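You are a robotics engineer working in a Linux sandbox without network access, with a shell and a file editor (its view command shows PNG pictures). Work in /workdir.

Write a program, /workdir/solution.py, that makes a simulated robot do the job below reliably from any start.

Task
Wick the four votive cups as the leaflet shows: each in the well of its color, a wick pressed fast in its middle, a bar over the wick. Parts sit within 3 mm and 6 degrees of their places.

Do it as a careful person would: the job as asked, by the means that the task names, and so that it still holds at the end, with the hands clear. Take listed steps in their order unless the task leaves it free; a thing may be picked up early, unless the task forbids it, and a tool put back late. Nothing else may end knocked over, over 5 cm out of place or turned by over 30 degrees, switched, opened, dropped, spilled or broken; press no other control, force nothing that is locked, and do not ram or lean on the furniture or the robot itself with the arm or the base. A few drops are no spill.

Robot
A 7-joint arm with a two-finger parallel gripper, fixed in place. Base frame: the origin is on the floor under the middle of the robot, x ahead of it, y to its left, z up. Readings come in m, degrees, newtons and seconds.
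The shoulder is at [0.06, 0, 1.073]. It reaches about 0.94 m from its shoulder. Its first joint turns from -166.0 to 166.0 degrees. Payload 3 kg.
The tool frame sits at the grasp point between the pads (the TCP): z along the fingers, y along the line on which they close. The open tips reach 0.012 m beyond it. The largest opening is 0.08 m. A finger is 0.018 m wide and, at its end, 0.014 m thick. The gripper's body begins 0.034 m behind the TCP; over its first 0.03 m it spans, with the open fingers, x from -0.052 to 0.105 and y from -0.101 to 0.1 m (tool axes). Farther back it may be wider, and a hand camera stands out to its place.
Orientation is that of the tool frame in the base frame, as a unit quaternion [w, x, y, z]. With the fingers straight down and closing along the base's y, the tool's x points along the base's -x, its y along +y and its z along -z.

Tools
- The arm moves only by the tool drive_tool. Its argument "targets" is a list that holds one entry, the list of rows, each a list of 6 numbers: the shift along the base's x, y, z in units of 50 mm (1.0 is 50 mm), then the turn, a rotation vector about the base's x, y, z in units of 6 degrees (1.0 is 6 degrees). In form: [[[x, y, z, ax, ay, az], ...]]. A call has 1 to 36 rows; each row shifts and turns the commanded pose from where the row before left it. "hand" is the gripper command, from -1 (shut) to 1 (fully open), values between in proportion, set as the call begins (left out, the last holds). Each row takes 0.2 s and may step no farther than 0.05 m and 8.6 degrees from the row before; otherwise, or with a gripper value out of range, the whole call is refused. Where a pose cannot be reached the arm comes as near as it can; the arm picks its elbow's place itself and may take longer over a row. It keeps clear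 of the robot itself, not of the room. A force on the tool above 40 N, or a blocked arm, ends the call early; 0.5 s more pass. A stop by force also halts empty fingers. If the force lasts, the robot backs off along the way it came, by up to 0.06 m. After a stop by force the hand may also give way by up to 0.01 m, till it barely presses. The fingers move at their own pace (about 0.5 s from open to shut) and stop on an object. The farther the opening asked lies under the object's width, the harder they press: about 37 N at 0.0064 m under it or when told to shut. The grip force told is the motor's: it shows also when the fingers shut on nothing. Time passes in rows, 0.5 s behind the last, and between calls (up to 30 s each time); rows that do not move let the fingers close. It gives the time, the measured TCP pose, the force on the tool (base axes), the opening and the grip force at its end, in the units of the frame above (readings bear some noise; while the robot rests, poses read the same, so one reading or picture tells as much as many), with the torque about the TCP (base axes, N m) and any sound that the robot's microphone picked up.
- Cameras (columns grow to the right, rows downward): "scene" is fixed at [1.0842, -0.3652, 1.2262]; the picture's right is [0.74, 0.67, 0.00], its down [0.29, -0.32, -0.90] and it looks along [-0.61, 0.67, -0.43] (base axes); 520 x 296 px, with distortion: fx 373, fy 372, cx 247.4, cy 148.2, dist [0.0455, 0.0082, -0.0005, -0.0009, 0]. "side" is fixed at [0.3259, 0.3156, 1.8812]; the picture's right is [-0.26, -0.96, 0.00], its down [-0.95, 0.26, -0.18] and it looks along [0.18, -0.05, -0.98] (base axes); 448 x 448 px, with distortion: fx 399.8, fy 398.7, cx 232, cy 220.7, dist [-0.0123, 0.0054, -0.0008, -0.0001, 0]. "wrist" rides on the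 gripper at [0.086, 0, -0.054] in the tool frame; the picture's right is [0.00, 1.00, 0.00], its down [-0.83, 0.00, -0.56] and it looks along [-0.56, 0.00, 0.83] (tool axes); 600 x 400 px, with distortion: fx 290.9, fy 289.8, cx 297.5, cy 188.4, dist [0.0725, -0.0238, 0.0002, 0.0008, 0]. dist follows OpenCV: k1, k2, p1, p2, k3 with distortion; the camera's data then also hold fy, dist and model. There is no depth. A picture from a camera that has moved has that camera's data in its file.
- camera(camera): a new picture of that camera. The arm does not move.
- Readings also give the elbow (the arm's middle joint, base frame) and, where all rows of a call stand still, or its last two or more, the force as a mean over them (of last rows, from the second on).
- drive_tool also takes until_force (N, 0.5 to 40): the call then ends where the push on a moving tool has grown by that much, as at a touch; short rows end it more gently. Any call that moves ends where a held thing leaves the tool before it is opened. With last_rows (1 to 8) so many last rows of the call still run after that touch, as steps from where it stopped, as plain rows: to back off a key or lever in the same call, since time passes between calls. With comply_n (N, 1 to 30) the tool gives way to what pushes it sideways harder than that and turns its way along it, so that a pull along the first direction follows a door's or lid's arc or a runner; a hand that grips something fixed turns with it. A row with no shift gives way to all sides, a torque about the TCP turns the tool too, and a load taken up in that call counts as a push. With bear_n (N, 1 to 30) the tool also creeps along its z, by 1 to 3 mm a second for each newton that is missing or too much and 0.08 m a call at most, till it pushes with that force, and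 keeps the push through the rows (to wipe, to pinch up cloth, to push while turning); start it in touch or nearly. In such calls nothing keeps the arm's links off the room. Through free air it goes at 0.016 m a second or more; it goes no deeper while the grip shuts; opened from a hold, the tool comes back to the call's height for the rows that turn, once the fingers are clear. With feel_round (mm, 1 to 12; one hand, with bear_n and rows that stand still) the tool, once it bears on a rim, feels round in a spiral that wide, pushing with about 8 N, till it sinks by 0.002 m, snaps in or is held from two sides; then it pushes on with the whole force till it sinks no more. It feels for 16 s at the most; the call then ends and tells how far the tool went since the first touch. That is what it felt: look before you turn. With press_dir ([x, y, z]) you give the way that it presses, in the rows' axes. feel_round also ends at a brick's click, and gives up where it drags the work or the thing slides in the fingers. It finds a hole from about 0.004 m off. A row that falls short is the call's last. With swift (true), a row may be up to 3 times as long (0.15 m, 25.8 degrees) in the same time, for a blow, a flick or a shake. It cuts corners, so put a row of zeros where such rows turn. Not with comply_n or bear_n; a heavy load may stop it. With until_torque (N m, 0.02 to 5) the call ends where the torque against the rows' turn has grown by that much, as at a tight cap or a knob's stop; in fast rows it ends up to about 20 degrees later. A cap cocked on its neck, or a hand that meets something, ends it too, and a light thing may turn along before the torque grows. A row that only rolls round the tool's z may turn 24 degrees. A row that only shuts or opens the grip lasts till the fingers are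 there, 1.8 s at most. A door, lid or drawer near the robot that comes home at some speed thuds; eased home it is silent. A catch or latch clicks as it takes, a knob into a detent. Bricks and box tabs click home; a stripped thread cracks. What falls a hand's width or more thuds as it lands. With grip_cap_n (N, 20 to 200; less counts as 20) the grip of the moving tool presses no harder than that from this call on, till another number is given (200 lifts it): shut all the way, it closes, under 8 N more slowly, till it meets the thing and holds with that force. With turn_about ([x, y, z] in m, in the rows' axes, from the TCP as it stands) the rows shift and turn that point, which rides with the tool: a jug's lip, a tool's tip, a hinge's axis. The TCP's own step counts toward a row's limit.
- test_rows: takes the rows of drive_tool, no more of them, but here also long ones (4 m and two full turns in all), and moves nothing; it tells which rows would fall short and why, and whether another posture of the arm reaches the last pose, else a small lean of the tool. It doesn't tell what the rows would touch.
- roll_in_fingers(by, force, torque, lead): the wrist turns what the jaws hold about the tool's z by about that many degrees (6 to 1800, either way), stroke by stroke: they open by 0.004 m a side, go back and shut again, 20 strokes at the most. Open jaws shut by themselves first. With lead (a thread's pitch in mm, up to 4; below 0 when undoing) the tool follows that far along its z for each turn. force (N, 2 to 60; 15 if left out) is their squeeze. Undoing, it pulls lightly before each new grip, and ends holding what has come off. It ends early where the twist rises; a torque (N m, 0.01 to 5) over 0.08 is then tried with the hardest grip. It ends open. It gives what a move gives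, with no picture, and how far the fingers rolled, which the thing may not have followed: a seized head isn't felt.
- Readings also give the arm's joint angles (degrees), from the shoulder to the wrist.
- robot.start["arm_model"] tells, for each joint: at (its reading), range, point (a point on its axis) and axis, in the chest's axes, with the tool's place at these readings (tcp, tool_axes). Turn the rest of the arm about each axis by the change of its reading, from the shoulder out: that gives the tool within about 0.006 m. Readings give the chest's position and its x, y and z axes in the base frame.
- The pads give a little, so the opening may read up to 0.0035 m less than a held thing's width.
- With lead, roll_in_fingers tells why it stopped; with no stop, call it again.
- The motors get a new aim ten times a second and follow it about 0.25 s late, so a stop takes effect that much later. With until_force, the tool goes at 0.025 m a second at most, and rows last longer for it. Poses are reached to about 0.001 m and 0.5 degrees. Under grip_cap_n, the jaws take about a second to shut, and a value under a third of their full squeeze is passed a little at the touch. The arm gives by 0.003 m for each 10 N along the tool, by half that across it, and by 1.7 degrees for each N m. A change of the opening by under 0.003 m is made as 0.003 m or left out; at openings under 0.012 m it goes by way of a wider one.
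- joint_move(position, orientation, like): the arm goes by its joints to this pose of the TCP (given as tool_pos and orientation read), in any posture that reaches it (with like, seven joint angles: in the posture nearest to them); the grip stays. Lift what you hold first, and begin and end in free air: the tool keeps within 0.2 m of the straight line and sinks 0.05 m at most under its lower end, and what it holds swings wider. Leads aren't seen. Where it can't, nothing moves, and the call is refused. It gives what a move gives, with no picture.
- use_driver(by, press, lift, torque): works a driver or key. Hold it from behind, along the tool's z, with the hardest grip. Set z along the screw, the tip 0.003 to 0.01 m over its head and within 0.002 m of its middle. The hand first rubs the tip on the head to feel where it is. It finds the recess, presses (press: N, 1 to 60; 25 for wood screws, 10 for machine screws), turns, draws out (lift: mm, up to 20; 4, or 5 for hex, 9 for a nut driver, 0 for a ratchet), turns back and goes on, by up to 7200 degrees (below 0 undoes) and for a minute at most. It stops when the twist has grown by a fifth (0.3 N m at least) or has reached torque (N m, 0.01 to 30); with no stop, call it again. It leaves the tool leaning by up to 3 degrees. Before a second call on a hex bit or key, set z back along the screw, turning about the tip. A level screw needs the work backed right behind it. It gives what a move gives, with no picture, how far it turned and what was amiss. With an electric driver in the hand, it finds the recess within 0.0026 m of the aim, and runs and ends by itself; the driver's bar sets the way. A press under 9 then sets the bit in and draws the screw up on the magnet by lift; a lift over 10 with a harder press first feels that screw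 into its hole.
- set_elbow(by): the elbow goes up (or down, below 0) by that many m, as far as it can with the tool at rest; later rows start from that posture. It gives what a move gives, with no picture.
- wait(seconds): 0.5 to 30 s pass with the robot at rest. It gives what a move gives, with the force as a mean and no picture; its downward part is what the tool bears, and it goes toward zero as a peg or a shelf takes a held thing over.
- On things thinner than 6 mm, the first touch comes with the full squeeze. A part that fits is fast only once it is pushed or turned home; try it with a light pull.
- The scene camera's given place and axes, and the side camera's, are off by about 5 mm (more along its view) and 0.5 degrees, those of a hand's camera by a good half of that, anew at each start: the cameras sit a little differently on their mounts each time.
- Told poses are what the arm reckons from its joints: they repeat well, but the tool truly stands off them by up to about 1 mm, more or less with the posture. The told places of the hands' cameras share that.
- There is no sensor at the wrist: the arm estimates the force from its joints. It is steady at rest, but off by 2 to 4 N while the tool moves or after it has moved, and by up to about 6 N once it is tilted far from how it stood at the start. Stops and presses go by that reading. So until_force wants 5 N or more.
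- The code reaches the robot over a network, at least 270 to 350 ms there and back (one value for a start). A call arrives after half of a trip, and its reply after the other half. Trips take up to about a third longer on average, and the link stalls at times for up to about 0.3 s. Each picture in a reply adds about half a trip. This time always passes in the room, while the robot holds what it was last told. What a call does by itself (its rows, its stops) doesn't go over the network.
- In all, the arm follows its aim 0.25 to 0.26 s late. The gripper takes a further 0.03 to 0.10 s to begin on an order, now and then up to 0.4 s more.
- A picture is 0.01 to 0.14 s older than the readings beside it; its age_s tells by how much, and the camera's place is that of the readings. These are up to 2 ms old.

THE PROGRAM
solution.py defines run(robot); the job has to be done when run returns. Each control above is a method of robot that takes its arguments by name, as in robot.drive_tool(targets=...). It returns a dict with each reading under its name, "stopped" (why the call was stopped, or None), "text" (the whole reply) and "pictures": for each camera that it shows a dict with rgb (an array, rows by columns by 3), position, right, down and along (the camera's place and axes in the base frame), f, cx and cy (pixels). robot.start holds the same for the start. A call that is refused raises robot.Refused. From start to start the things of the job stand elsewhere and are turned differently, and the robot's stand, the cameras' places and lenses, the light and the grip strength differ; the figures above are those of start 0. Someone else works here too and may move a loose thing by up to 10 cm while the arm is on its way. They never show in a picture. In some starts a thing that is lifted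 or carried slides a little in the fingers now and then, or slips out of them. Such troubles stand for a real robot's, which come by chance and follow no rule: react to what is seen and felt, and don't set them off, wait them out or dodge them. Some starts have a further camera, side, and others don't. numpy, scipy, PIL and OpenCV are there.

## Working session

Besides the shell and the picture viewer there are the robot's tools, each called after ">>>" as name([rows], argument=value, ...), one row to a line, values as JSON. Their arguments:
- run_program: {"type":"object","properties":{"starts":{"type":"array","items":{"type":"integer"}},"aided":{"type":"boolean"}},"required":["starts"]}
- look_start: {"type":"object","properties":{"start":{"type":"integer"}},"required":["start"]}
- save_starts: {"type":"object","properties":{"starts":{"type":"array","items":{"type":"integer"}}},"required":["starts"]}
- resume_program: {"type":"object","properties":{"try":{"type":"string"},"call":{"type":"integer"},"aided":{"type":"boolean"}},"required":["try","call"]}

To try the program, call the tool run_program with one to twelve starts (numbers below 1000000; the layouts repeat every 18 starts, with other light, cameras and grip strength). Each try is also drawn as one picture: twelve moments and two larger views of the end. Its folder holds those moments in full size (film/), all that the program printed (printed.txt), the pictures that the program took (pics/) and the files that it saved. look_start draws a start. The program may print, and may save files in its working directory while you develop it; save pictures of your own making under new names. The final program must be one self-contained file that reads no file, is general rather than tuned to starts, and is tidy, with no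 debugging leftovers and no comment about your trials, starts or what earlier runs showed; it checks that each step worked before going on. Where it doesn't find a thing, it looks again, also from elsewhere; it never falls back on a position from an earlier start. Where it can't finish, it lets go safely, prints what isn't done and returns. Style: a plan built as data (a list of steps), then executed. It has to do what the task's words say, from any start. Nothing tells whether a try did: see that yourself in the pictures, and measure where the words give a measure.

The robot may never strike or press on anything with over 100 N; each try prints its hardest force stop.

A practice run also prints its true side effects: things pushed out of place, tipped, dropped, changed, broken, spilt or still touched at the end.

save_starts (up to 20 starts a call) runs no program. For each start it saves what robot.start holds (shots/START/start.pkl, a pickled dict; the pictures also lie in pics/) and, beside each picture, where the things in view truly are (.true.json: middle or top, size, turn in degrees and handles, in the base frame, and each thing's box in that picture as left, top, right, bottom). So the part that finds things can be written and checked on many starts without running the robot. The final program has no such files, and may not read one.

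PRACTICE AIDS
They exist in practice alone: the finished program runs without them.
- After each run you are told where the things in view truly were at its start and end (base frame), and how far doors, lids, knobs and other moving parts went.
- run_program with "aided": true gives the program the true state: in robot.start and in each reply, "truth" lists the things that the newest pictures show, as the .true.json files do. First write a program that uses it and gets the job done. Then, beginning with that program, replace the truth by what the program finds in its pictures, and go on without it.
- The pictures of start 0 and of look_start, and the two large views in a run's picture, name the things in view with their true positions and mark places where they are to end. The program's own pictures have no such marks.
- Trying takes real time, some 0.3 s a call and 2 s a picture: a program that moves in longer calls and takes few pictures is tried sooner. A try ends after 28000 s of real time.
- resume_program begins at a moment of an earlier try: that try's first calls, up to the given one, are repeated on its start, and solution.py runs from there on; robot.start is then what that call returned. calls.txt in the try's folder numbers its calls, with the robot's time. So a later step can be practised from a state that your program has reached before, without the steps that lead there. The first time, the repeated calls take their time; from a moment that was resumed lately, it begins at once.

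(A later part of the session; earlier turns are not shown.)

```bash
cd /workdir && cat dev/build.sh && wc -l src/* && cat src/a_vision.py
```

```text
#!/bin/sh
cd /workdir; cat src/a_vision.py src/b_job.py > sol.py
if [ "$1" = final ]; then cp sol.py solution.py; else cat sol.py src/z_debug.py $2 > solution.py; fi
python3 -c "import ast;ast.parse(open('/workdir/solution.py').read())"
  504 src/a_vision.py
  823 src/b_job.py
   69 src/z_debug.py
 1396 total
"""Wick four votive cups: seat each cup in the well of its colour, press a wick fast in it, lay a bar over the wick.

All things are found in the wrist camera's pictures, by matching their outlines. Lengths are in m, angles in degrees.
A pose is [x, y, z, yaw, lean about x, lean about y] of a cup's rim, a wick's foot, a bar's top, the plate's top or the
leaflet's foot. A shape is a pair of arrays: points on an outline and the outline's direction at each of them.
"""
import contextlib
import copy
from dataclasses import dataclass

import cv2
import numpy as np
from scipy.optimize import least_squares
from scipy.spatial import Delaunay
from scipy.spatial.transform import Rotation

# ---------------------------------------------------------------------------------------------------------- dimensions

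COLOURS = ("white", "green", "blue", "red")
TABLE = 0.74
PLATE_LENGTH, PLATE_WIDTH, PLATE_TOP = 0.35, 0.11, TABLE + 0.02
SLOTS = (-0.129, -0.043, 0.043, 0.129)
WELL_ASIDE, WELL_RADIUS, WELL_FLOOR = 0.012, 0.0288, PLATE_TOP - 0.008
LABEL_ASIDE, LABEL_LENGTH, LABEL_WIDTH = -0.0371, 0.0659, 0.0185
CUP_RADIUS, CUP_BORE, CUP_HEIGHT, CUP_FLOOR, CUP_FLANK = 0.028, 0.025, 0.052, 0.006, 0.0485
WICK_HEIGHT, WICK_WIDTH, TAB_RADIUS = 0.075, 0.0024, 0.01
BAR_LENGTH, BAR_WIDTH, BAR_HEIGHT, BAR_BODY, HOLE_RADIUS = 0.074, 0.016, 0.014, 0.009, 0.002
LEAFLET_WIDTH, LEAFLET_RISE = 0.42, np.array([0, 0.135, 0.265])
SEATED_RIM = WELL_FLOOR + CUP_HEIGHT
ON_TABLE = {"cup": TABLE + CUP_HEIGHT, "wick": TABLE, "bar": TABLE + BAR_HEIGHT}
IN_PLACE = {"cup": SEATED_RIM, "wick": WELL_FLOOR + CUP_FLOOR, "bar": SEATED_RIM + BAR_BODY}

SHOULDER = np.array([0.06, 0, 1.073])
CAMERA_PLACE = np.array([0.0862, 0, -0.0536])
CAMERA_AXES = np.array([[0, 1, 0], [-0.827, 0, -0.5622], [-0.5622, 0, 0.827]]).T
UP = np.array([0, 0, 1.0])


# ------------------------------------------------------------------------------------------------------------ geometry

def unit(angle):
    return np.array([np.cos(np.radians(angle)), np.sin(np.radians(angle)), 0])


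def bearing(vector):
    return float(np.degrees(np.arctan2(vector[1], vector[0])))


def apart(a, b):
    """Level distance between two places."""
    return float(np.hypot(a[0] - b[0], a[1] - b[1]))


def level(vector):
    return np.array([vector[0], vector[1], 0])


def wrap(angle, middle=0.0, period=360):
    return middle + (angle - middle + period / 2) % period - period / 2


def turn(vector):
    return Rotation.from_rotvec(vector, degrees=True).as_matrix()


def pose_at(place, z, yaw=0.0):
    return np.array([place[0], place[1], z, yaw, 0, 0])


def axes_of(pose):
    return turn([0, 0, pose[3]]) @ turn([pose[4], pose[5], 0])


def carry(points, pose):
    return np.asarray(points) @ axes_of(pose).T + pose[:3]


def grid(xs, ys, zs):
    return np.stack(np.meshgrid(xs, ys, zs), -1).reshape(-1, 3)


def arc(radius, count, centre=(0, 0, 0), middle=0, half=180):
    angles = np.radians(middle + half * ((2 * np.arange(count) + 1) / count - 1))
    cos, sin = np.cos(angles), np.sin(angles)
    return np.stack([radius * np.c_[cos, sin, 0 * cos] + centre, np.c_[-sin, cos, 0 * cos]])


def line(start, end, count):
    start, span = np.array(start, float), np.subtract(end, start)
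    share = (np.arange(count)[:, None] + 0.5) / count
    return np.stack([start + share * span, span / np.linalg.norm(span) + 0 * share])


def join(*shapes):
    return np.concatenate(shapes, 1)


def rectangle(length, width, step, centre=(0, 0, 0)):
    corners = np.array([(-1, -1, 0), (1, -1, 0), (1, 1, 0), (-1, 1, 0)]) * [length / 2, width / 2, 0] + centre
    return join(*[line(corners[i], corners[(i + 1) % 4], round((length, width)[i % 2] / step)) for i in range(4)])


def posed(shape, pose):
    return np.stack([carry(shape[0], pose), shape[1] @ axes_of(pose).T])


def shifted(shape, offsets):
    """The shape once for each offset."""
    return np.stack(np.broadcast_arrays(shape[0] + offsets[..., None, :], shape[1]))


PLATE_EDGES = join(rectangle(PLATE_LENGTH, PLATE_WIDTH, 0.005),
                   *[arc(WELL_RADIUS, 48, (u, WELL_ASIDE, 0)) for u in SLOTS],
                   *[rectangle(LABEL_LENGTH, LABEL_WIDTH, 0.004, (u, LABEL_ASIDE, 0)) for u in SLOTS])
RIM_EDGES = join(arc(CUP_RADIUS - 0.00015, 72), arc(CUP_BORE, 72))
TAB_EDGE = arc(TAB_RADIUS - 0.0002, 32, (0, 0, 0.001))
ROD = line([0, 0, 0.016], [0, 0, WICK_HEIGHT - 0.002], 32)
ROD_END = line([0, 0, WICK_HEIGHT - 0.016], [0, 0, WICK_HEIGHT - 0.002], 12)
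BAR_TOP = rectangle(BAR_LENGTH, BAR_WIDTH, 0.002)
BAR_EDGES = join(BAR_TOP, arc(HOLE_RADIUS, 16))
LEAFLET_EDGES = join(line([-LEAFLET_WIDTH / 2, 0, 0], [LEAFLET_WIDTH / 2, 0, 0], 42),
                     *[line([x, 0, 0], [x, 0, 0] + LEAFLET_RISE / 2, 15) for x in (-LEAFLET_WIDTH / 2, LEAFLET_WIDTH / 2)])

SURFACES = {
    "cup": np.concatenate([arc(CUP_RADIUS, 24, (0, 0, z))[0] for z in np.linspace(-CUP_HEIGHT, 0, 4)]),
    "wick": np.r_[grid(0, 0, np.linspace(0, WICK_HEIGHT, 11)), TAB_EDGE[0, ::4]],
    "bar": grid(np.linspace(-0.5, 0.5, 13) * BAR_LENGTH, [-BAR_WIDTH / 2, BAR_WIDTH / 2], [-BAR_BODY, 0]),
    "plate": grid(np.linspace(-0.5, 0.5, 36) * PLATE_LENGTH, np.linspace(-0.5, 0.5, 7) * PLATE_WIDTH, 0),
    "leaflet": np.concatenate([grid(np.linspace(-0.5, 0.5, 29) * LEAFLET_WIDTH, 0, 0) + share * LEAFLET_RISE
                               for share in np.linspace(0, 1, 21)]),
}


# ------------------------------------------------------------------------------------------------------------ pictures

def sample(image, pixels, border=cv2.BORDER_REPLICATE):
    """The image's values at an array of pixel places."""
    rows = np.ascontiguousarray(pixels, np.float32).reshape(-1, pixels.shape[-2], 2)
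    values = cv2.remap(image, rows, None, cv2.INTER_LINEAR, borderMode=border)
    return values.reshape(pixels.shape[:-1] + image.shape[2:])


def slopes(image):
    return cv2.Sobel(image, -1, 1, 0, scale=1 / 8), cv2.Sobel(image, -1, 0, 1, scale=1 / 8)


class View:
    """A wrist picture with its camera; mount is the camera's shift and turn from where it is told to sit."""

    def __init__(self, picture, mount, opening):
        left, _, right = np.linalg.svd(np.array([picture[key] for key in ("right", "down", "along")]).T)
        self.told_axes, self.told_place = left @ right, np.array(picture["position"], float)
        self.tool_axes = self.told_axes @ CAMERA_AXES.T
        self.tool = self.told_place - self.tool_axes @ CAMERA_PLACE
        self.focal = np.array([picture["f"], picture["fy"]])
        self.centre = np.array([picture["cx"], picture["cy"]])
        self.lens = np.array(picture["dist"], float)
        self.remount(mount)

        self.tone = cv2.GaussianBlur(np.asarray(picture["rgb"], np.float32) + 20, (0, 0), 0.7)
        self.log = np.log(self.tone)
        self.grain = 2.5 * float(np.sqrt(np.median(np.square(slopes(self.log)).sum((0, 3)))))
        self.wood = np.median(self.log[::4, ::4] - self.log[::4, ::4, 1:2], (0, 1))
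        self.clear = np.ones(self.log.shape[:2], np.float32)
        pad = grid([-0.011, 0.011], [-0.001, 0.016], [-0.008, 0.0115])
        shank = np.r_[grid([-0.011, 0.011], [0.007, 0.016], -0.006), grid([-0.014, 0.016], [0.008, 0.04], -0.05)]
        fingers = [(part + [0, opening / 2, 0]) * [1, side, 1] for part in (pad, shank) for side in (-1, 1)]
        self.clear = self.without(*[self.tool + part @ self.tool_axes.T for part in fingers]).clear

    def remount(self, mount):
        self.place = self.told_place + self.told_axes @ mount[:3]
        self.axes = self.told_axes @ turn(mount[3:])

    def unmasked(self):
        view = copy.copy(self)
        view.clear = np.ones_like(self.clear)
        return view

    def without(self, *bodies):
        """The same view with whatever these convex bodies cover left out."""
        view = copy.copy(self)
        view.clear = self.clear.copy()
        for body in bodies:
            body = body[(body - self.place) @ self.axes[:, 2] > 0.01]
            if len(body) > 2:
                hull = cv2.convexHull(self.project(body).round().astype(np.int32))
                cv2.fillConvexPoly(view.clear, hull, 0)
                cv2.polylines(view.clear, [hull], True, 0, 5)
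        return view

    def project(self, points):
        local = (points - self.place) @ self.axes
        depth = np.maximum(local[..., 2], 1e-3)
        x, y = np.clip(local[..., 0] / depth, -1.5, 1.5), np.clip(local[..., 1] / depth, -1.2, 1.2)
        k1, k2, p1, p2, k3 = self.lens
        r = x * x + y * y
        gain = 1 + r * (k1 + r * (k2 + r * k3))
        bent = [x * gain + 2 * p1 * x * y + p2 * (r + 2 * x * x), y * gain + p1 * (r + 2 * y * y) + 2 * p2 * x * y]
        return np.stack(bent, -1) * self.focal + self.centre

    def pixel(self, points):
        """The size of a pixel at these points."""
        return np.linalg.norm(points - self.place, axis=-1) / self.focal[0]

    def usable(self, pixels):
        return sample(self.clear, pixels, cv2.BORDER_CONSTANT) > 0.99

    def shows(self, points):
        return self.usable(self.project(np.atleast_2d(points)))

    def colours(self, points):
        return sample(self.log, self.project(np.atleast_2d(points)))

    def across(self, shape):
        """The shape's pixels, and the unit steps across it there."""
        pixels = self.project(shape[0])
        ahead = self.project(shape[0] + 1e-4 * shape[1]) - pixels
        return pixels, ahead[..., ::-1] * [1, -1] / (np.linalg.norm(ahead, axis=-1, keepdims=True) + 1e-12)

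    def edge_score(self, shape):
        """How much of the shape lies along edges of the picture, up to 1."""
        pixels, normal = self.across(shape)
        over, along = (np.square(sample(self.log, pixels + step) - sample(self.log, pixels - step)).sum(-1) / 2
                       for step in (0.7 * normal, 0.7 * normal[..., ::-1] * [1, -1]))
        return np.mean((over - along) / (over + along + self.grain ** 2) * self.usable(pixels), -1)

    def rod_score(self, shape):
        """How much of the shape lies along a thin stripe, up to 1."""
        pixels, normal = self.across(shape)
        step = (WICK_WIDTH / 2 / self.pixel(shape[0]) + 1.5)[..., None] * normal
        middle, left, right = (sample(self.log, pixels + side * step) for side in (0, -1, 1))
        power = np.maximum((left - middle) * (right - middle), 0).sum(-1)
        return np.mean(power / (power + self.grain ** 2) * self.usable(pixels), -1)

    def seek(self, shape, reach, width):
        """For each point the step across the shape to the nearest clear edge (or stripe that wide), and its weight."""
        pixels, normal = self.across(shape)
        steps = np.arange(-reach - 0.5, reach + 0.6, 0.5)
        ways = pixels[:, None] + steps[:, None] * normal[:, None]

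        def contrast(aside):
            near, far = (sample(self.tone, ways + ((aside + more) * normal)[:, None]) for more in (-0.6, 0.6))
            return np.linalg.norm(far - near, axis=-1)

        half = np.maximum(width / 2 / self.pixel(shape[0]), 0.9)[:, None]
        strength = np.sqrt(contrast(half) * contrast(-half)) if width else contrast(0)
        peak = (strength[:, 1:-1] >= strength[:, :-2]) & (strength[:, 1:-1] >= strength[:, 2:])
        best = np.argmax(peak * strength[:, 1:-1] * np.exp(-(steps[1:-1] / reach) ** 2), 1)
        each = np.arange(len(best))
        before, top, after = (strength[each, best + i] for i in range(3))
        found, usable = peak[each, best], self.usable(pixels)
        shift = steps[best + 1] + found * 0.25 * (before - after) / np.minimum(before - 2 * top + after, -1e-9)
        noise = 0.7 * self.grain * sample(self.tone, pixels).mean(-1)
        return pixels, normal, shift, found * usable * top ** 2 / (top ** 2 + noise ** 2), usable


class Overhead:
    """A view redrawn as from straight above, true to scale for things at the height z."""

    def __init__(self, view, z):
        height = view.place[2] - z
        self.pitch = height / view.focal[0]
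        spread = np.array(view.clear.shape[::-1]) / 2 / view.focal
        rays = grid([-spread[0], 0, spread[0]], [-spread[1], 0, spread[1]], 1) @ view.axes.T
        corners = view.place + height * np.clip(rays / np.maximum(-rays[:, 2:], 0.1), -1.5, 1.5)
        self.origin = np.array([*corners.min(0)[:2], z])
        xs, ys = (np.arange(self.origin[i], corners[:, i].max(), self.pitch) for i in (0, 1))
        pixels = view.project(np.stack(np.broadcast_arrays(xs, ys[:, None], z), -1))
        self.log, self.clear, self.grain = sample(view.log, pixels), view.usable(pixels), view.grain

    def place(self, column, row):
        return self.origin + self.pitch * np.array([column, row, 0])

    def blur(self, image, size):
        return cv2.GaussianBlur(image, (0, 0), size / self.pitch)

    def match(self, shape):
        """The edge score of a level shape, for every place."""
        gx, gy = slopes(self.log)
        weight = self.clear / ((gx * gx + gy * gy).sum(-1) + self.grain ** 2)
        columns, rows = np.round(shape[0, :, :2] / self.pitch).astype(int).T
        half = max(np.abs(columns).max(), np.abs(rows).max())
        double = 2 * np.arctan2(shape[1, :, 0], -shape[1, :, 1])
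        score = 0
        for field, part in ((gx * gx - gy * gy, np.cos(double)), (2 * gx * gy, np.sin(double))):
            kernel = np.zeros((2 * half + 1, 2 * half + 1), np.float32)
            np.add.at(kernel, (rows + half, columns + half), part / len(part))
            score = score + cv2.filter2D(field.sum(-1) * weight, -1, kernel, borderType=cv2.BORDER_CONSTANT)
        return score

    def peaks(self, score, least, spacing, most):
        size = 2 * int(spacing / self.pitch) + 1
        tops = (score >= cv2.dilate(score, np.ones((size, size), np.uint8))) & (score > least) & self.clear
        found = sorted(zip(*np.nonzero(tops)), key=lambda at: -score[at])[:most]
        return [(self.place(column, row), float(score[row, column])) for row, column in found]


CLOSE_REACHES = (3, 2, 1.5, 1.5, 1.5)


def fit(model, guess, spread, reaches=CLOSE_REACHES):
    """Pull a model onto the pictures' edges; model(values) lists (view, shape, stripe width or 0).

    spread tells how far each value is likely to be off. Gives the values and the share of the outline that fits.
    """
    spread, change = np.array(spread, float), np.zeros(len(guess))
    identity = np.eye(len(guess))
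    for reach in reaches:
        found = [view.seek(shape, reach, width) for view, shape, width in model(guess + change * spread)]
        pixels, normal, shift, weight, usable = (np.concatenate(parts) for parts in zip(*found))
        rates = np.zeros((len(pixels), len(guess)))
        for i in np.nonzero(spread)[0]:
            moved = [view.project(shape[0]) for view, shape, _ in model(guess + (change + identity[i] / 1e3) * spread)]
            rates[:, i] = ((np.concatenate(moved) - pixels) * normal).sum(-1) * 1e3
        step = np.zeros(len(guess))
        for _ in range(6):
            trust = weight / (1 + ((shift - rates @ step) / (0.3 * reach)) ** 2) ** 2
            step = np.linalg.solve(rates.T @ (rates * trust[:, None]) + identity, rates.T @ (trust * shift) - change)
        change += step
    fitting = np.sum(weight * (np.abs(shift - rates @ step) < 0.8))
    return guess + change * spread, float(fitting / max(usable.sum(), 0.3 * len(usable)))


# ------------------------------------------------------------------------------------------------------ finding things

@dataclass(eq=False)
class Part:
    kind: str
    pose: np.ndarray
    score: float = 1.0
    colour: str = None
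    seen_from: float = np.inf
    misses: int = 0

    def surface(self):
        return carry(SURFACES[self.kind], self.pose)


def colour_name(log):
    red, green, blue = log
    if red - green > 0.45 and green - blue < 0.45:
        return "red"
    if green - red > 0.05 and green - blue > 0.2:
        return "green"
    if blue - red > 0.12:
        return "blue"
    if abs(red - green) < 0.25 and green - blue < 0.38:
        return "white"
    return None


def find_cups(view):
    overhead = Overhead(view, ON_TABLE["cup"])
    found = overhead.peaks(overhead.match(join(arc(CUP_RADIUS, 150), arc(CUP_BORE - 0.0003, 150))), 0.72, 0.02, 12)
    cups = [Part("cup", pose_at(place, place[2]), score,
                 colour_name(np.median(view.colours(arc(CUP_BORE - 0.003, 40, place)[0]), 0))) for place, score in found]
    return [cup for cup in cups if cup.colour]


def find_wicks(view):
    """Wicks show as grey discs on the yellower wood, each with a rod rising from its middle."""
    overhead = Overhead(view, TABLE + 0.001)
    blueness = overhead.log[..., 2] - overhead.log[..., 0]
    nudges = 0.8 * overhead.pitch * grid(range(-2, 3), range(-2, 3), 0)
    wicks = []
    for place, _ in overhead.peaks(overhead.blur(blueness, 0.005) - overhead.blur(blueness, 0.014), 0.015, 0.012, 120):
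        inner, outer = (view.colours(arc(radius, 24, place)[0]) for radius in (0.006, 0.015))
        steps = (inner - outer) @ [-1, 0, 1]
        step = np.median(steps)
        tab, ground = (np.median(ring - ring[:, 1:2], 0) for ring in (inner, outer))
        glare = np.median(outer[:, 1]) > np.log(255)
        on_wood = step > 0.09 and np.abs(ground - view.wood).max() < 0.12
        if not (glare or on_wood) or step > 0.4 or np.abs(tab - [0.04, 0, -0.06]).max() > 0.12:
            continue
        spots = level(place) + TABLE * UP + nudges
        disc, rod = view.edge_score(shifted(TAB_EDGE, spots)), view.rod_score(shifted(ROD, spots))
        best = np.argmax(disc + rod)
        even = np.mean(np.abs(steps - step) < 0.35 * step)
        score = max(0.4 * disc[best] + 0.4 * even + 0.2 * rod[best], glare * (0.4 * disc[best] + 0.6 * rod[best]))
        if score > 0.6:
            wicks.append(Part("wick", pose_at(spots[best], TABLE), float(score)))
    return wicks


def find_bars(view):
    """Bars show as oblongs round a dark dot."""
    overhead = Overhead(view, ON_TABLE["bar"])
    red = overhead.log[..., 0]
    dots = (overhead.blur(red, 0.004) - overhead.blur(red, 0.001)) * (overhead.blur(red - overhead.log[..., 2], 0.005) > 0.08)
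    yaws = np.arange(0, 180, 2.0)
    outlines = np.stack([posed(BAR_TOP[:, ::2], pose_at([0, 0], 0, yaw)) for yaw in yaws], 1)
    bars = []
    for place, _ in overhead.peaks(dots, 0.04, 0.006, 400):
        if np.percentile(view.colours(arc(0.0055, 12, place)[0])[:, 0], 20) - view.colours(place)[0, 0] > 0.06:
            scores = view.edge_score(shifted(outlines, place))
            if scores.max() > 0.68:
                bars.append(Part("bar", pose_at(place, place[2], yaws[scores.argmax()]), float(scores.max())))
    return bars


def find_plate(view):
    """The plate's likeliest pose, from pairs of coloured labels, and its score."""
    overhead = Overhead(view, PLATE_TOP)
    red, green, blue = np.moveaxis(overhead.log, -1, 0)
    labels = []
    for vivid in (red - green > 0.35, np.minimum(green - red, green - blue) > 0.02, blue - red > 0.03):
        mask = cv2.morphologyEx((vivid & overhead.clear).astype(np.uint8), cv2.MORPH_CLOSE, np.ones((5, 5), np.uint8))
        for outline in cv2.findContours(mask, cv2.RETR_EXTERNAL, cv2.CHAIN_APPROX_SIMPLE)[0]:
            middle, size, _ = cv2.minAreaRect(outline)
            if np.all(np.abs(np.sort(size) * overhead.pitch - [LABEL_WIDTH, LABEL_LENGTH]) < [0.008, 0.012]):
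                labels.append(overhead.place(*middle))
    poses = []
    for first in labels:
        for second in labels:
            gaps, yaw = apart(first, second) / (SLOTS[1] - SLOTS[0]), bearing(second - first)
            if round(gaps) in (1, 2, 3) and abs(gaps - round(gaps)) < 0.08:
                poses += [pose_at(first - u * unit(yaw) - LABEL_ASIDE * unit(yaw + 90), PLATE_TOP, yaw)
                          for u in SLOTS[:-round(gaps)]]
    scored = [(pose, float(view.edge_score(posed(PLATE_EDGES, pose)))) for pose in poses]
    return max(scored, key=lambda found: found[1], default=(None, 0.0))


def read_labels(views, plate):
    """Which colour belongs to which slot of the plate."""
    slots = {}
    for u in SLOTS:
        patch = carry(grid(u + np.linspace(-0.03, 0.03, 21), LABEL_ASIDE + np.array([-0.007, 0.007]), 0), plate)
        names = [colour_name(np.median(view.colours(patch), 0)) for view in views if view.shows(patch).all()]
        slots[max(COLOURS, key=lambda name: names.count(name) * (1 if name == "white" else 3))] = u
    return slots


def find_leaflet(views, plate):
    """The leaflet's pose, from the long line behind the plate where the wood gives way to paper, and its score."""
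    along, back = np.arange(-0.55, 0.55, 0.01), np.arange(0.04, 0.5, 0.004)
    blueness = [view.log[..., 2] - view.log[..., 0] for view in views]
    best = (None, 0.0)
    for yaw in bearing(plate - np.r_[SHOULDER, 0, 0, 0]) - 90 + np.arange(-45, 46, 1.5):
        behind = unit(yaw + 90)
        points = level(plate) + TABLE * UP + along[:, None] * unit(yaw) + back[:, None, None] * behind
        paler = seen = 0
        for view, blue in zip(views, blueness):
            near, far = view.project(points - 0.006 * behind), view.project(points + 0.006 * behind)
            usable = view.usable(near) & view.usable(far)
            paler = paler + usable * np.clip((sample(blue, far) - sample(blue, near)) / 0.08, -1, 1)
            seen = seen + usable
        local = np.abs((points - plate[:3]) @ axes_of(plate))
        off_plate = (local[..., 0] > PLATE_LENGTH / 2 + 0.015) | (local[..., 1] > PLATE_WIDTH / 2 + 0.015)
        scores = (off_plate * paler / np.maximum(seen, 1)).astype(np.float32)
        scores = cv2.GaussianBlur(cv2.blur(scores, (41, 1), borderType=cv2.BORDER_CONSTANT), (3, 3), 0)
        if scores.max() > best[1]:
            best = pose_at(points.reshape(-1, 3)[scores.argmax()], TABLE, yaw), float(scores.max())
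    return best


# ---------------------------------------------------------------------------------------------------- measuring things

def outline(kind, view, pose):
    """What a thing at this pose shows to the view, as terms for fit."""
    if kind == "wick":
        return [(view, posed(TAB_EDGE, pose), 0), (view, posed(ROD, pose), WICK_WIDTH)]
    if kind not in ("cup", "held cup"):
        return [(view, posed({"rim": RIM_EDGES, "bar": BAR_EDGES, "plate": PLATE_EDGES}[kind], pose), 0)]
    eye = (view.place - pose[:3]) @ axes_of(pose)
    front, half = bearing(eye), np.degrees(np.arccos(min(CUP_RADIUS / np.hypot(eye[0], eye[1]), 0.99)))
    foot = arc(CUP_RADIUS, 32, -CUP_FLANK * UP, front, 0.8 * half)
    if kind == "held cup":
        sides = [arc(CUP_RADIUS - 0.0003, 12, middle=front + side * 82, half=22) for side in (-1, 1)]
        return [(view.unmasked(), posed(join(foot, arc(CUP_BORE, 48, middle=front, half=105), *sides), pose), 0)]
    flanks = [CUP_RADIUS * unit(front + side * half) for side in (-1, 1)]
    return [(view, posed(join(foot, RIM_EDGES, *[line(x - 0.046 * UP, x - 0.012 * UP, 12) for x in flanks]), pose), 0)]


def measure(kind, view, guess, spread, search=(0.004, 0.004, 0), reaches=CLOSE_REACHES):
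    """A thing's exact pose near the guess, and how well it fits; search spans the tool's level x and y, and up."""
    heading = bearing(view.tool_axes[:, 1]) - 90
    step = 1.5 * view.pixel(guess[:3])
    offsets = grid(*[step * np.arange(-(span // step), span // step + 1) for span in search]) @ turn([0, 0, heading]).T
    scores = -np.linalg.norm(offsets, axis=1) * 5
    for seen, shape, width in outline(kind, view, guess):
        scores += (seen.rod_score if width else seen.edge_score)(shifted(shape[:, ::2], offsets))
    return fit(lambda pose: outline(kind, view, pose), guess + np.r_[offsets[scores.argmax()], 0, 0, 0], spread, reaches)


def calibrate(views, plate):
    """The camera's mount and the plate's pose that make all views of the plate agree, and how well they do."""
    def model(values):
        for view in views:
            view.remount(values[:6])
        return [(view, posed(PLATE_EDGES, values[6:]), 0) for view in views]

    def misses(change):
        pixels = [view.project(shape[0]) for view, shape, _ in model(guess + change * spread)]
        return np.r_[np.concatenate([(now - mark)[view.usable(mark)][::8].ravel()
                                     for view, now, mark in zip(views, pixels, marks)]), change]

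    guess = np.r_[np.zeros(6), plate]
    spread = np.array([0.004] * 3 + [0.4] * 3 + [0.005, 0.005, 0, 1, 0, 0])
    alone = [measure("plate", view, plate, [0.005, 0.005, 0.005, 1, 0.5, 0.5], (0.022, 0.022, 0), (6, 4, 3, 2, 2))[0]
             for view, _, _ in model(guess)]
    marks = [view.project(carry(PLATE_EDGES[0], pose)) for view, pose in zip(views, alone)]
    rough = guess + least_squares(misses, np.zeros(12), loss="cauchy").x * spread
    values, quality = fit(model, rough, spread, (4, 3, 2, 1.5, 1.5, 1.5))
    return values[:6], values[6:], quality
```

```bash
cd /workdir && sed -n 1,420p src/b_job.py
```

```text
# ------------------------------------------------------------------------------------------------------------- the arm

CRUISE = 0.925
UPPER_ARM, FOREARM, FOREARM_KINK, FULL_STRETCH = 0.3266, 0.3928, 12, 0.712
WRIST_TURN, LEAST_BEND = (-105, 195), 2


class Setback(Exception):
    """A step went wrong, in a way that another attempt may mend."""


def stance_at(place, heading, tilt=0.0):
    """Where and how the hand stands: x, y, z, the way that its camera side faces away from, its fingers' tilt."""
    return np.array([place[0], place[1], place[2], heading, tilt])


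def tool_axes(stance):
    return turn([0, 0, stance[3]]) @ turn([0, -stance[4], 0]) @ np.diag([-1.0, 1, -1])


def backed_off(stance, distance):
    return stance_at(stance[:3] - distance * tool_axes(stance)[:, 2], *stance[3:])


def raised(stance, z):
    return stance_at([*stance[:2], max(z, stance[2])], *stance[3:])


def azimuth(place):
    return bearing(place[:3] - SHOULDER)


def around(radius, angle, z):
    return level(SHOULDER) + radius * unit(angle) + z * UP


def heading_at(place, heading):
    """The heading, counted the way round that the wrist can turn at this place."""
    return wrap(heading, azimuth(place) + np.mean(WRIST_TURN))


def reachable(stance):
    """Whether the arm gets there with its elbow up and its wrist bent the usual way."""
    fingers = tool_axes(stance)[:, 2]
    root = stance[:3] - 0.21 * fingers - SHOULDER
    outward = root - (root @ fingers) * fingers
    wrist = root - 0.088 * outward / np.linalg.norm(outward)
    stretch = np.linalg.norm(wrist)
    if not (0.25 < stretch < FULL_STRETCH and WRIST_TURN[0] <= stance[3] - azimuth(stance) <= WRIST_TURN[1]):
        return False
    at_wrist = np.arccos((stretch ** 2 + FOREARM ** 2 - UPPER_ARM ** 2) / (2 * FOREARM * stretch))
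    dip = np.degrees(at_wrist - np.arcsin(wrist[2] / stretch)) + FOREARM_KINK
    ahead, aside = stance[4] * unit(stance[3] - bearing(wrist))[:2]
    return 90 - dip - ahead + 0.4 * abs(aside) > LEAST_BEND


def sweep(start, goal, step=0.045):
    """Stances from start to goal, swinging round the robot."""
    ends = np.array([[apart(s, SHOULDER), azimuth(s), *s[2:]] for s in (start, goal)])
    change = ends[1] - ends[0]
    length = np.linalg.norm([change[0], np.radians(change[1]) * ends[:, 0].max(), change[2]])
    count = int(max(length / step, np.hypot(*change[3:]) / 7)) + 1
    return [stance_at(around(*values[:3]), *values[3:]) for values in np.linspace(*ends, count + 1)[1:]]


def hand_boxes(opening):
    """Middles and half sizes of boxes that enclose the hand, and its fingers unless the opening is None."""
    boxes = [[(-0.052, -0.101, -0.064), (0.105, 0.101, -0.034)],
             [(-0.06, -0.101, -0.13), (0.11, 0.101, -0.064)],
             [(-0.07, -0.07, -0.27), (0.07, 0.07, -0.13)]]
    for side in () if opening is None else (-1, 1):
        gap = side * opening / 2
        boxes += [[(-0.009, gap, -0.007), (0.009, gap + side * 0.014, 0.012)],
                  [(-0.013, gap, -0.034), (0.013, gap + side * 0.026, -0.007)]]
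    boxes = np.array(boxes)
    return boxes.mean(1), np.abs(boxes[:, 1] - boxes[:, 0]) / 2


def clearance(stance, opening, points):
    """The least gap between the hand and the points or the table."""
    axes, (middles, halves) = tool_axes(stance), hand_boxes(opening)
    local = (points - stance[:3]) @ axes
    gaps = np.linalg.norm(np.maximum(np.abs(local[:, None] - middles) - halves, 0), axis=-1)
    lowest = stance[2] + (middles[:3] @ axes[2] - halves[:3] @ np.abs(axes[2])).min()
    return float(min(gaps.min(initial=1.0), lowest - TABLE))


class Arm:
    def __init__(self, robot):
        self.robot, self.reading = robot, robot.start

    @property
    def place(self):
        return np.array(self.reading["tool_pos"])

    @property
    def axes(self):
        return Rotation.from_quat(np.roll(self.reading["orientation"], -1)).as_matrix()

    @property
    def stance(self):
        heading, fingers = heading_at(self.place, bearing(self.axes[:, 1]) - 90), self.axes[:, 2]
        return stance_at(self.place, heading, np.degrees(np.arctan2(fingers @ unit(heading), -fingers[2])))

    @property
    def opening(self):
        return self.reading["opening"]

    @property
    def push(self):
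        return self.reading["force"][2]

    def drive(self, moves, rest=1, opening=None, **options):
        """Run moves (shift, turn), then rest for some rows. Tells whether all of them ran."""
        rows = []
        for shift, twist in moves:
            count = int(max(np.linalg.norm(shift) / 0.049, np.linalg.norm(twist) / 8.5)) + 1
            rows += [(np.r_[shift / 0.05, twist / 6] / count).tolist()] * count
        rows += [[0.0] * 6] * rest
        if opening is not None:
            options["hand"] = float(opening / 0.04 - 1)
        for first in range(0, len(rows), 36):
            self.reading = self.robot.drive_tool(targets=[rows[first:first + 36]], **options)
            if self.reading["stopped"]:
                return False
        return True

    def follow(self, stances, opening=None):
        """Go through the stances in free air. Tells whether the last one was reached."""
        places = [self.place] + [stance[:3] for stance in stances]
        axes = [self.axes] + [tool_axes(stance) for stance in stances]
        twists = [Rotation.from_matrix(b @ a.T).as_rotvec(degrees=True) for a, b in zip(axes, axes[1:])]
        self.drive(zip(np.diff(places, axis=0), twists), opening=opening)
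        askew = np.degrees(Rotation.from_matrix(axes[-1] @ self.axes.T).magnitude())
        return np.linalg.norm(places[-1] - self.place) < 0.004 and askew < 2

    def shift(self, by, step=0.01, **options):
        count = int(np.linalg.norm(by) / step) + 1
        return self.drive([(by / count, np.zeros(3))] * count, **options)

    def ease(self, by):
        """Shift slowly and stop at a touch. Tells whether the way was free."""
        return self.shift(by, 0.003, until_force=6)

    def rise(self, z):
        if self.place[2] < z - 0.002:
            self.shift((z - self.place[2]) * UP, 0.02)

    def grip(self, opening, force=200):
        self.drive([], rest=3 if force == 200 else 7, opening=opening, grip_cap_n=force)

    def feel_in(self, force, radius):
        self.drive([], rest=2, bear_n=force, feel_round=radius)

    @property
    def contorted(self):
        joints = self.reading["joint angles"]
        return abs(joints[2]) > 70 or abs(joints[4]) > 120

    def regroup(self):
        """Go up and, if the joints find a way, into the plain posture."""
        self.rise(1.0)
        for radius, z, swing in ((0.5, 1.05, 0), (0.45, 1.15, 0), (0.55, 1.1, -15), (0.55, 1.1, 15), (0.4, 1.05, -30)):
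            angle = float(np.clip(azimuth(self.place), -120, 120)) + swing
            stance = stance_at(around(radius, angle, z), angle)
            orientation = np.roll(Rotation.from_matrix(tool_axes(stance)).as_quat(), 1)
            with contextlib.suppress(self.robot.Refused):
                self.reading = self.robot.joint_move(position=stance[:3].tolist(), orientation=orientation.tolist(),
                                                     like=[angle, 0, 0, 120, 0, 60, 0])
                return

    def picture(self):
        return self.robot.camera(camera="wrist")["pictures"]["wrist"]


# ------------------------------------------------------------------------------------------------------ taking a thing

GRIP_HEIGHT = {"cup": -0.012, "wick": 0.067, "bar": 0.0055}
LOOK_DISTANCE, LAST_LOOK_DISTANCE = 0.1, 0.035
LEAST_GAP, EASY_GAP = 0.004, 0.014


@dataclass
class Grip:
    """A way to take a part. Only a plain grip will do for placing it; with any other it is first set down handier."""
    turned: float
    tilt: float
    along: float
    opening: float
    width: float
    cost: float
    plain: bool

    def stance(self, part):
        place = part.pose[:3] + GRIP_HEIGHT[part.kind] * UP + self.along * unit(part.pose[3])
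        return stance_at(place, heading_at(place, part.pose[3] + self.turned), self.tilt)


def grips_for(kind):
    if kind == "bar":
        tilts = (0, -10, 10, -20, -30, -38, -44)
        grips = [Grip(side + skew, tilt, along, 0.034 + 0.0003 * abs(skew), BAR_WIDTH,
                      abs(tilt) + 1.5 * abs(skew) + 800 * abs(along), not (skew or tilt or along))
                 for side in (0, 180) for skew in (0, -10, 10, -20, 20, -30, 30) for tilt in tilts
                 for along in (0, -0.012, 0.012, -0.024, 0.024)]
        return grips + [Grip(side, tilt, 0, 0.08, BAR_LENGTH, 45 + abs(tilt), False) for side in (90, 270) for tilt in tilts]
    opening, width, steepest = {"cup": (0.076, 2 * CUP_RADIUS, 30), "wick": (0.026, WICK_WIDTH, 45)}[kind]
    return [Grip(turned, tilt, 0, opening, width, abs(tilt), tilt == 0)
            for turned in range(0, 360, 15) for tilt in (0, 10, -10, 20, -20, 30, -30, 38, -38, 45, -45) if abs(tilt) <= steepest]


GRIPS = {kind: grips_for(kind) for kind in GRIP_HEIGHT}


def grip_gap(part, grip, obstacles):
    """The hand's least gap to other things while it comes for the part and lifts it."""
    stance = grip.stance(part)
    way = [backed_off(stance, distance) for distance in (0, 0.03, 0.06, LOOK_DISTANCE)] + [raised(stance, stance[2] + 0.03)]
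    if not all(map(reachable, way)) or clearance(stance, None, part.surface()) < LEAST_GAP:
        return 0.0
    near = obstacles[np.linalg.norm(obstacles - stance[:3], axis=1) < 0.35]
    return min(clearance(step, grip.opening, near) for step in way)


def best_grip(part, obstacles, plain_only=False):
    """The handiest grip that keeps clear of the obstacles, and its cost."""
    def effort(grip):
        return grip.cost + 30 * (not grip.plain) + abs(grip.stance(part)[3] - azimuth(part.pose)) / 30

    best = (None, np.inf)
    for grip in sorted((grip for grip in GRIPS[part.kind] if grip.plain or not plain_only), key=effort):
        if effort(grip) >= best[1]:
            break
        gap = grip_gap(part, grip, obstacles)
        cost = effort(grip) + 6000 * max(EASY_GAP - gap, 0) + 200 * max(0.03 - gap, 0)
        if gap >= LEAST_GAP and cost < best[1]:
            best = grip, cost
    return best


# ------------------------------------------------------------------------------------------------------------- the job

LYING = {"cup": [0.003, 0.003, 0.0005, 0, 0.3, 0.3],
         "wick": [0.003, 0.003, 0.0003, 0, 0.5, 0.5],
         "bar": [0.003, 0.003, 0.0003, 3, 0, 0],
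         "plate": [0.003, 0.003, 0.0003, 1, 0, 0]}
FREE = [0.003, 0.003, 0.003, 3, 2, 2]
MOVABLE = [0.002, 0.002, 0.003, 0, 1, 1]
SEATED = {"cup": [0.003, 0.003, 0.001, 0, 1, 1], "bar": [0.003, 0.003, 0.001, 3, 1, 1]}
HELD = {"cup": ("held cup", [0.003, 0.003, 0.003, 0, 2, 2], (0.003, 0.001, 0.007), (0,)),
        "wick": ("wick", [0.0007, 0.001, 0.005, 0, 0.5, 0.5], (0.001, 0.001, 0.012), (0,)),
        "bar": ("bar", FREE, (0.004, 0.001, 0.005), (0, -2.5, 2.5))}
GOOD_FIT = 0.4
RELEASE = {"cup": 0.066, "wick": 0.016, "bar": 0.023}
WICK_TIP = IN_PLACE["wick"] + WICK_HEIGHT
PRESS_FORCES = (1.5, 2, 1.5, 2.5, 1.5, 2, 1.5, 4) * 4


class Job:
    def __init__(self, robot):
        self.arm = Arm(robot)
        self.mount = np.zeros(6)
        self.plate = self.leaflet = None
        self.slots, self.loose, self.table_marks = {}, [], None
        self.placed, self.pressed = {colour: {} for colour in COLOURS}, set()
        self.held = self.held_grip = None

    # Knowing where things are

    def look(self):
        return View(self.arm.picture(), self.mount, self.arm.opening)

    def look_from(self, stance):
        self.travel(stance)
        return self.look()

    def fixtures(self):
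        """The plate, the leaflet and whatever is in place on the plate."""
        return [part for part in (self.plate, self.leaflet) if part] + \
               [part for parts in self.placed.values() for part in parts.values()]

    def obstacles(self, but=None):
        """Points on all known things but this part and what it rests on."""
        return np.concatenate([part.surface() for part in self.fixtures() + self.loose
                               if but is None or part is self.plate or apart(part.pose, but.pose) > 0.01])

    def well(self, colour):
        return carry([self.slots[colour], WELL_ASIDE, 0], self.plate.pose)

    def still_loose(self, kind, colour=None):
        """How many parts of this kind should lie about."""
        unplaced = sum(kind not in self.placed[name] for name in ([colour] if colour else COLOURS))
        return unplaced - bool(self.held and (self.held.kind, self.held.colour) == (kind, colour))

    def known(self, kind, colour=None):
        return [part for part in self.loose if (part.kind, part.colour) == (kind, colour)]

    def missing(self):
        wanted = [("cup", colour) for colour in COLOURS] + [("wick", None), ("bar", None)]
        return [key for key in wanted
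                if sum(not part.misses and part.score > 0.75 for part in self.known(*key)) < self.still_loose(*key)]

    def take_stock(self, view):
        """Bring the list of loose parts up to date with what the view shows."""
        off_plate = view.without(*[part.surface() for part in self.fixtures()])
        cups = [cup for cup in find_cups(view) if min(apart(cup.pose, point) for point in self.plate.surface()) > 0.02]
        on_wood = off_plate.without(*[cup.surface() for cup in cups])
        sightings = cups + [part for part in find_wicks(view) + find_bars(view) if on_wood.shows(part.pose[:3])[0]]
        for part in self.loose:
            part.misses += bool((off_plate if part.kind == "cup" else on_wood).shows(part.surface()).all())
        for seen in sightings:
            seen.seen_from = float(np.linalg.norm(seen.pose[:3] - view.place))
            twin = next((part for part in self.loose if part.kind == seen.kind and apart(part.pose, seen.pose) < 0.014), None)
            if twin is None:
                self.loose.append(seen)
                continue
            if seen.seen_from < twin.seen_from or apart(twin.pose, seen.pose) > 0.005:
                seen.pose[3] = wrap(seen.pose[3], twin.pose[3], 180)
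                twin.pose, twin.seen_from = seen.pose, seen.seen_from
            if seen.score > twin.score:
                twin.score, twin.colour = seen.score, seen.colour
            twin.misses = 0
        for key in {(part.kind, part.colour) for part in self.loose}:
            surplus = sorted(self.known(*key), key=lambda part: (part.misses, -part.score))[self.still_loose(*key):]
            self.loose = [part for part in self.loose if not (part in surplus and part.misses)]

    def search(self, near):
        """Look from more and more places, beginning near there, till no part is missing."""
        angles = azimuth(self.plate.pose) + np.arange(-60, 61, 15)
        stances = [stance_at(around(radius, angle, z), angle, tilt) for angle in angles[np.abs(angles) < 135]
                   for radius, z, tilt in ((0.52, 1.05, -22), (0.64, 1.0, -8))]
        stances = [stance for stance in stances if clearance(stance, 0.08, self.leaflet.surface()) > 0.04]
        stances.sort(key=lambda stance: apart(stance, near))
        for stance in stances:
            if not self.missing():
                return
            self.take_stock(self.look_from(stance))

    def track_plate(self, view):
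        """Measure the plate anew in this view, and move what stands on it along. Tells whether it was there."""
        view = view.without(*[part.surface() for parts in self.placed.values() for part in parts.values()])
        pose, quality = measure("plate", view, self.plate.pose, LYING["plate"])
        if quality > 0.6:
            self.move_plate(pose)
        return quality > 0.6

    def move_plate(self, pose):
        for parts in self.placed.values():
            for part in parts.values():
                part.pose[:2] = carry((part.pose[:3] - self.plate.pose[:3]) @ axes_of(self.plate.pose), pose)[:2]
                part.pose[3] += wrap(pose[3] - self.plate.pose[3])
        self.plate.pose = pose

    def find_plate_again(self):
        middle = azimuth(self.plate.pose)
        for angle in middle + np.array([0, -15, 15, -30, 30]):
            view = self.look_from(stance_at(around(0.56, angle, 1.06), angle, -22))
            pose, score = find_plate(view)
            if score > 0.3:
                self.move_plate(measure("plate", view, pose, LYING["plate"])[0])
                return
        raise Setback("the plate is not to be seen")

    # Getting about

    def route(self, goal):
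        """Stances that lead to the goal: up, across by a way that clears the leaflet, and down."""
        start, height, step = self.arm.stance, CRUISE, 0.045
        if self.held:
            height, step = WICK_TIP + 0.015 + self.arm.place[2] - self.hidden()[0][:, 2].min(), 0.022
        ends = over_start, over_goal = raised(start, height), raised(goal, height)
        for radius in (None, 0.68, 0.62, 0.54, 0.46):
            inner = [stance_at(around(min(radius, apart(end, SHOULDER)), azimuth(end), end[2]), end[3])
                     for end in ends if radius]
            way = [over_start, *inner, over_goal]
            across = [stance for a, b in zip(way, way[1:]) for stance in sweep(a, b, step)]
            gaps = [clearance(stance, 0.08, self.leaflet.surface()) if self.leaflet else 1 for stance in [over_start] + across]
            if min(gaps) > min(0.035, gaps[0] - 0.002, gaps[-1] - 0.002) and all(map(reachable, across[1:-1])):
                break
        return sweep(start, over_start, 0.65 * step) + across + sweep(over_goal, goal, 0.55 * step)

    def travel(self, goal, opening=None):
        if self.arm.contorted and not self.held:
            self.arm.regroup()
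        for _ in range(2):
            arrived = self.arm.follow(self.route(goal), opening)
            self.check_hold()
            if arrived:
                return
            self.arm.regroup()
        raise Setback("the arm does not get where it should")

    def check_hold(self):
        """Give up a part that has slipped out; over a well, it is taken to have fallen into it."""
        if self.held and self.arm.opening < self.held_grip.width / 2:
            kind = self.held.kind
            for colour in COLOURS:
                if self.held and kind not in self.placed[colour] and apart(self.well(colour), self.arm.place) < 0.008:
                    self.let_go(colour)
            self.held = None
            raise Setback(f"the {kind} slipped out of the fingers")

    def held_pose(self):
        """Where the held part is if it has not slid."""
        stance = self.arm.stance
        yaw = stance[3] if self.held.kind == "bar" else 0
        return pose_at(stance, stance[2] - GRIP_HEIGHT[self.held.kind], yaw)

    def hidden(self):
        """The body that blocks the camera's sight, if one is held."""
        return [carry(SURFACES[self.held.kind] * 1.15, self.held_pose())] if self.held else []

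    # Fetching a part

    def choose(self, kind, colour):
        if (kind, colour) in self.missing():
            doubtful = sorted(self.known(kind, colour), key=lambda part: (-part.misses, part.score))
            self.search(doubtful[0].pose if doubtful else self.arm.place)
```

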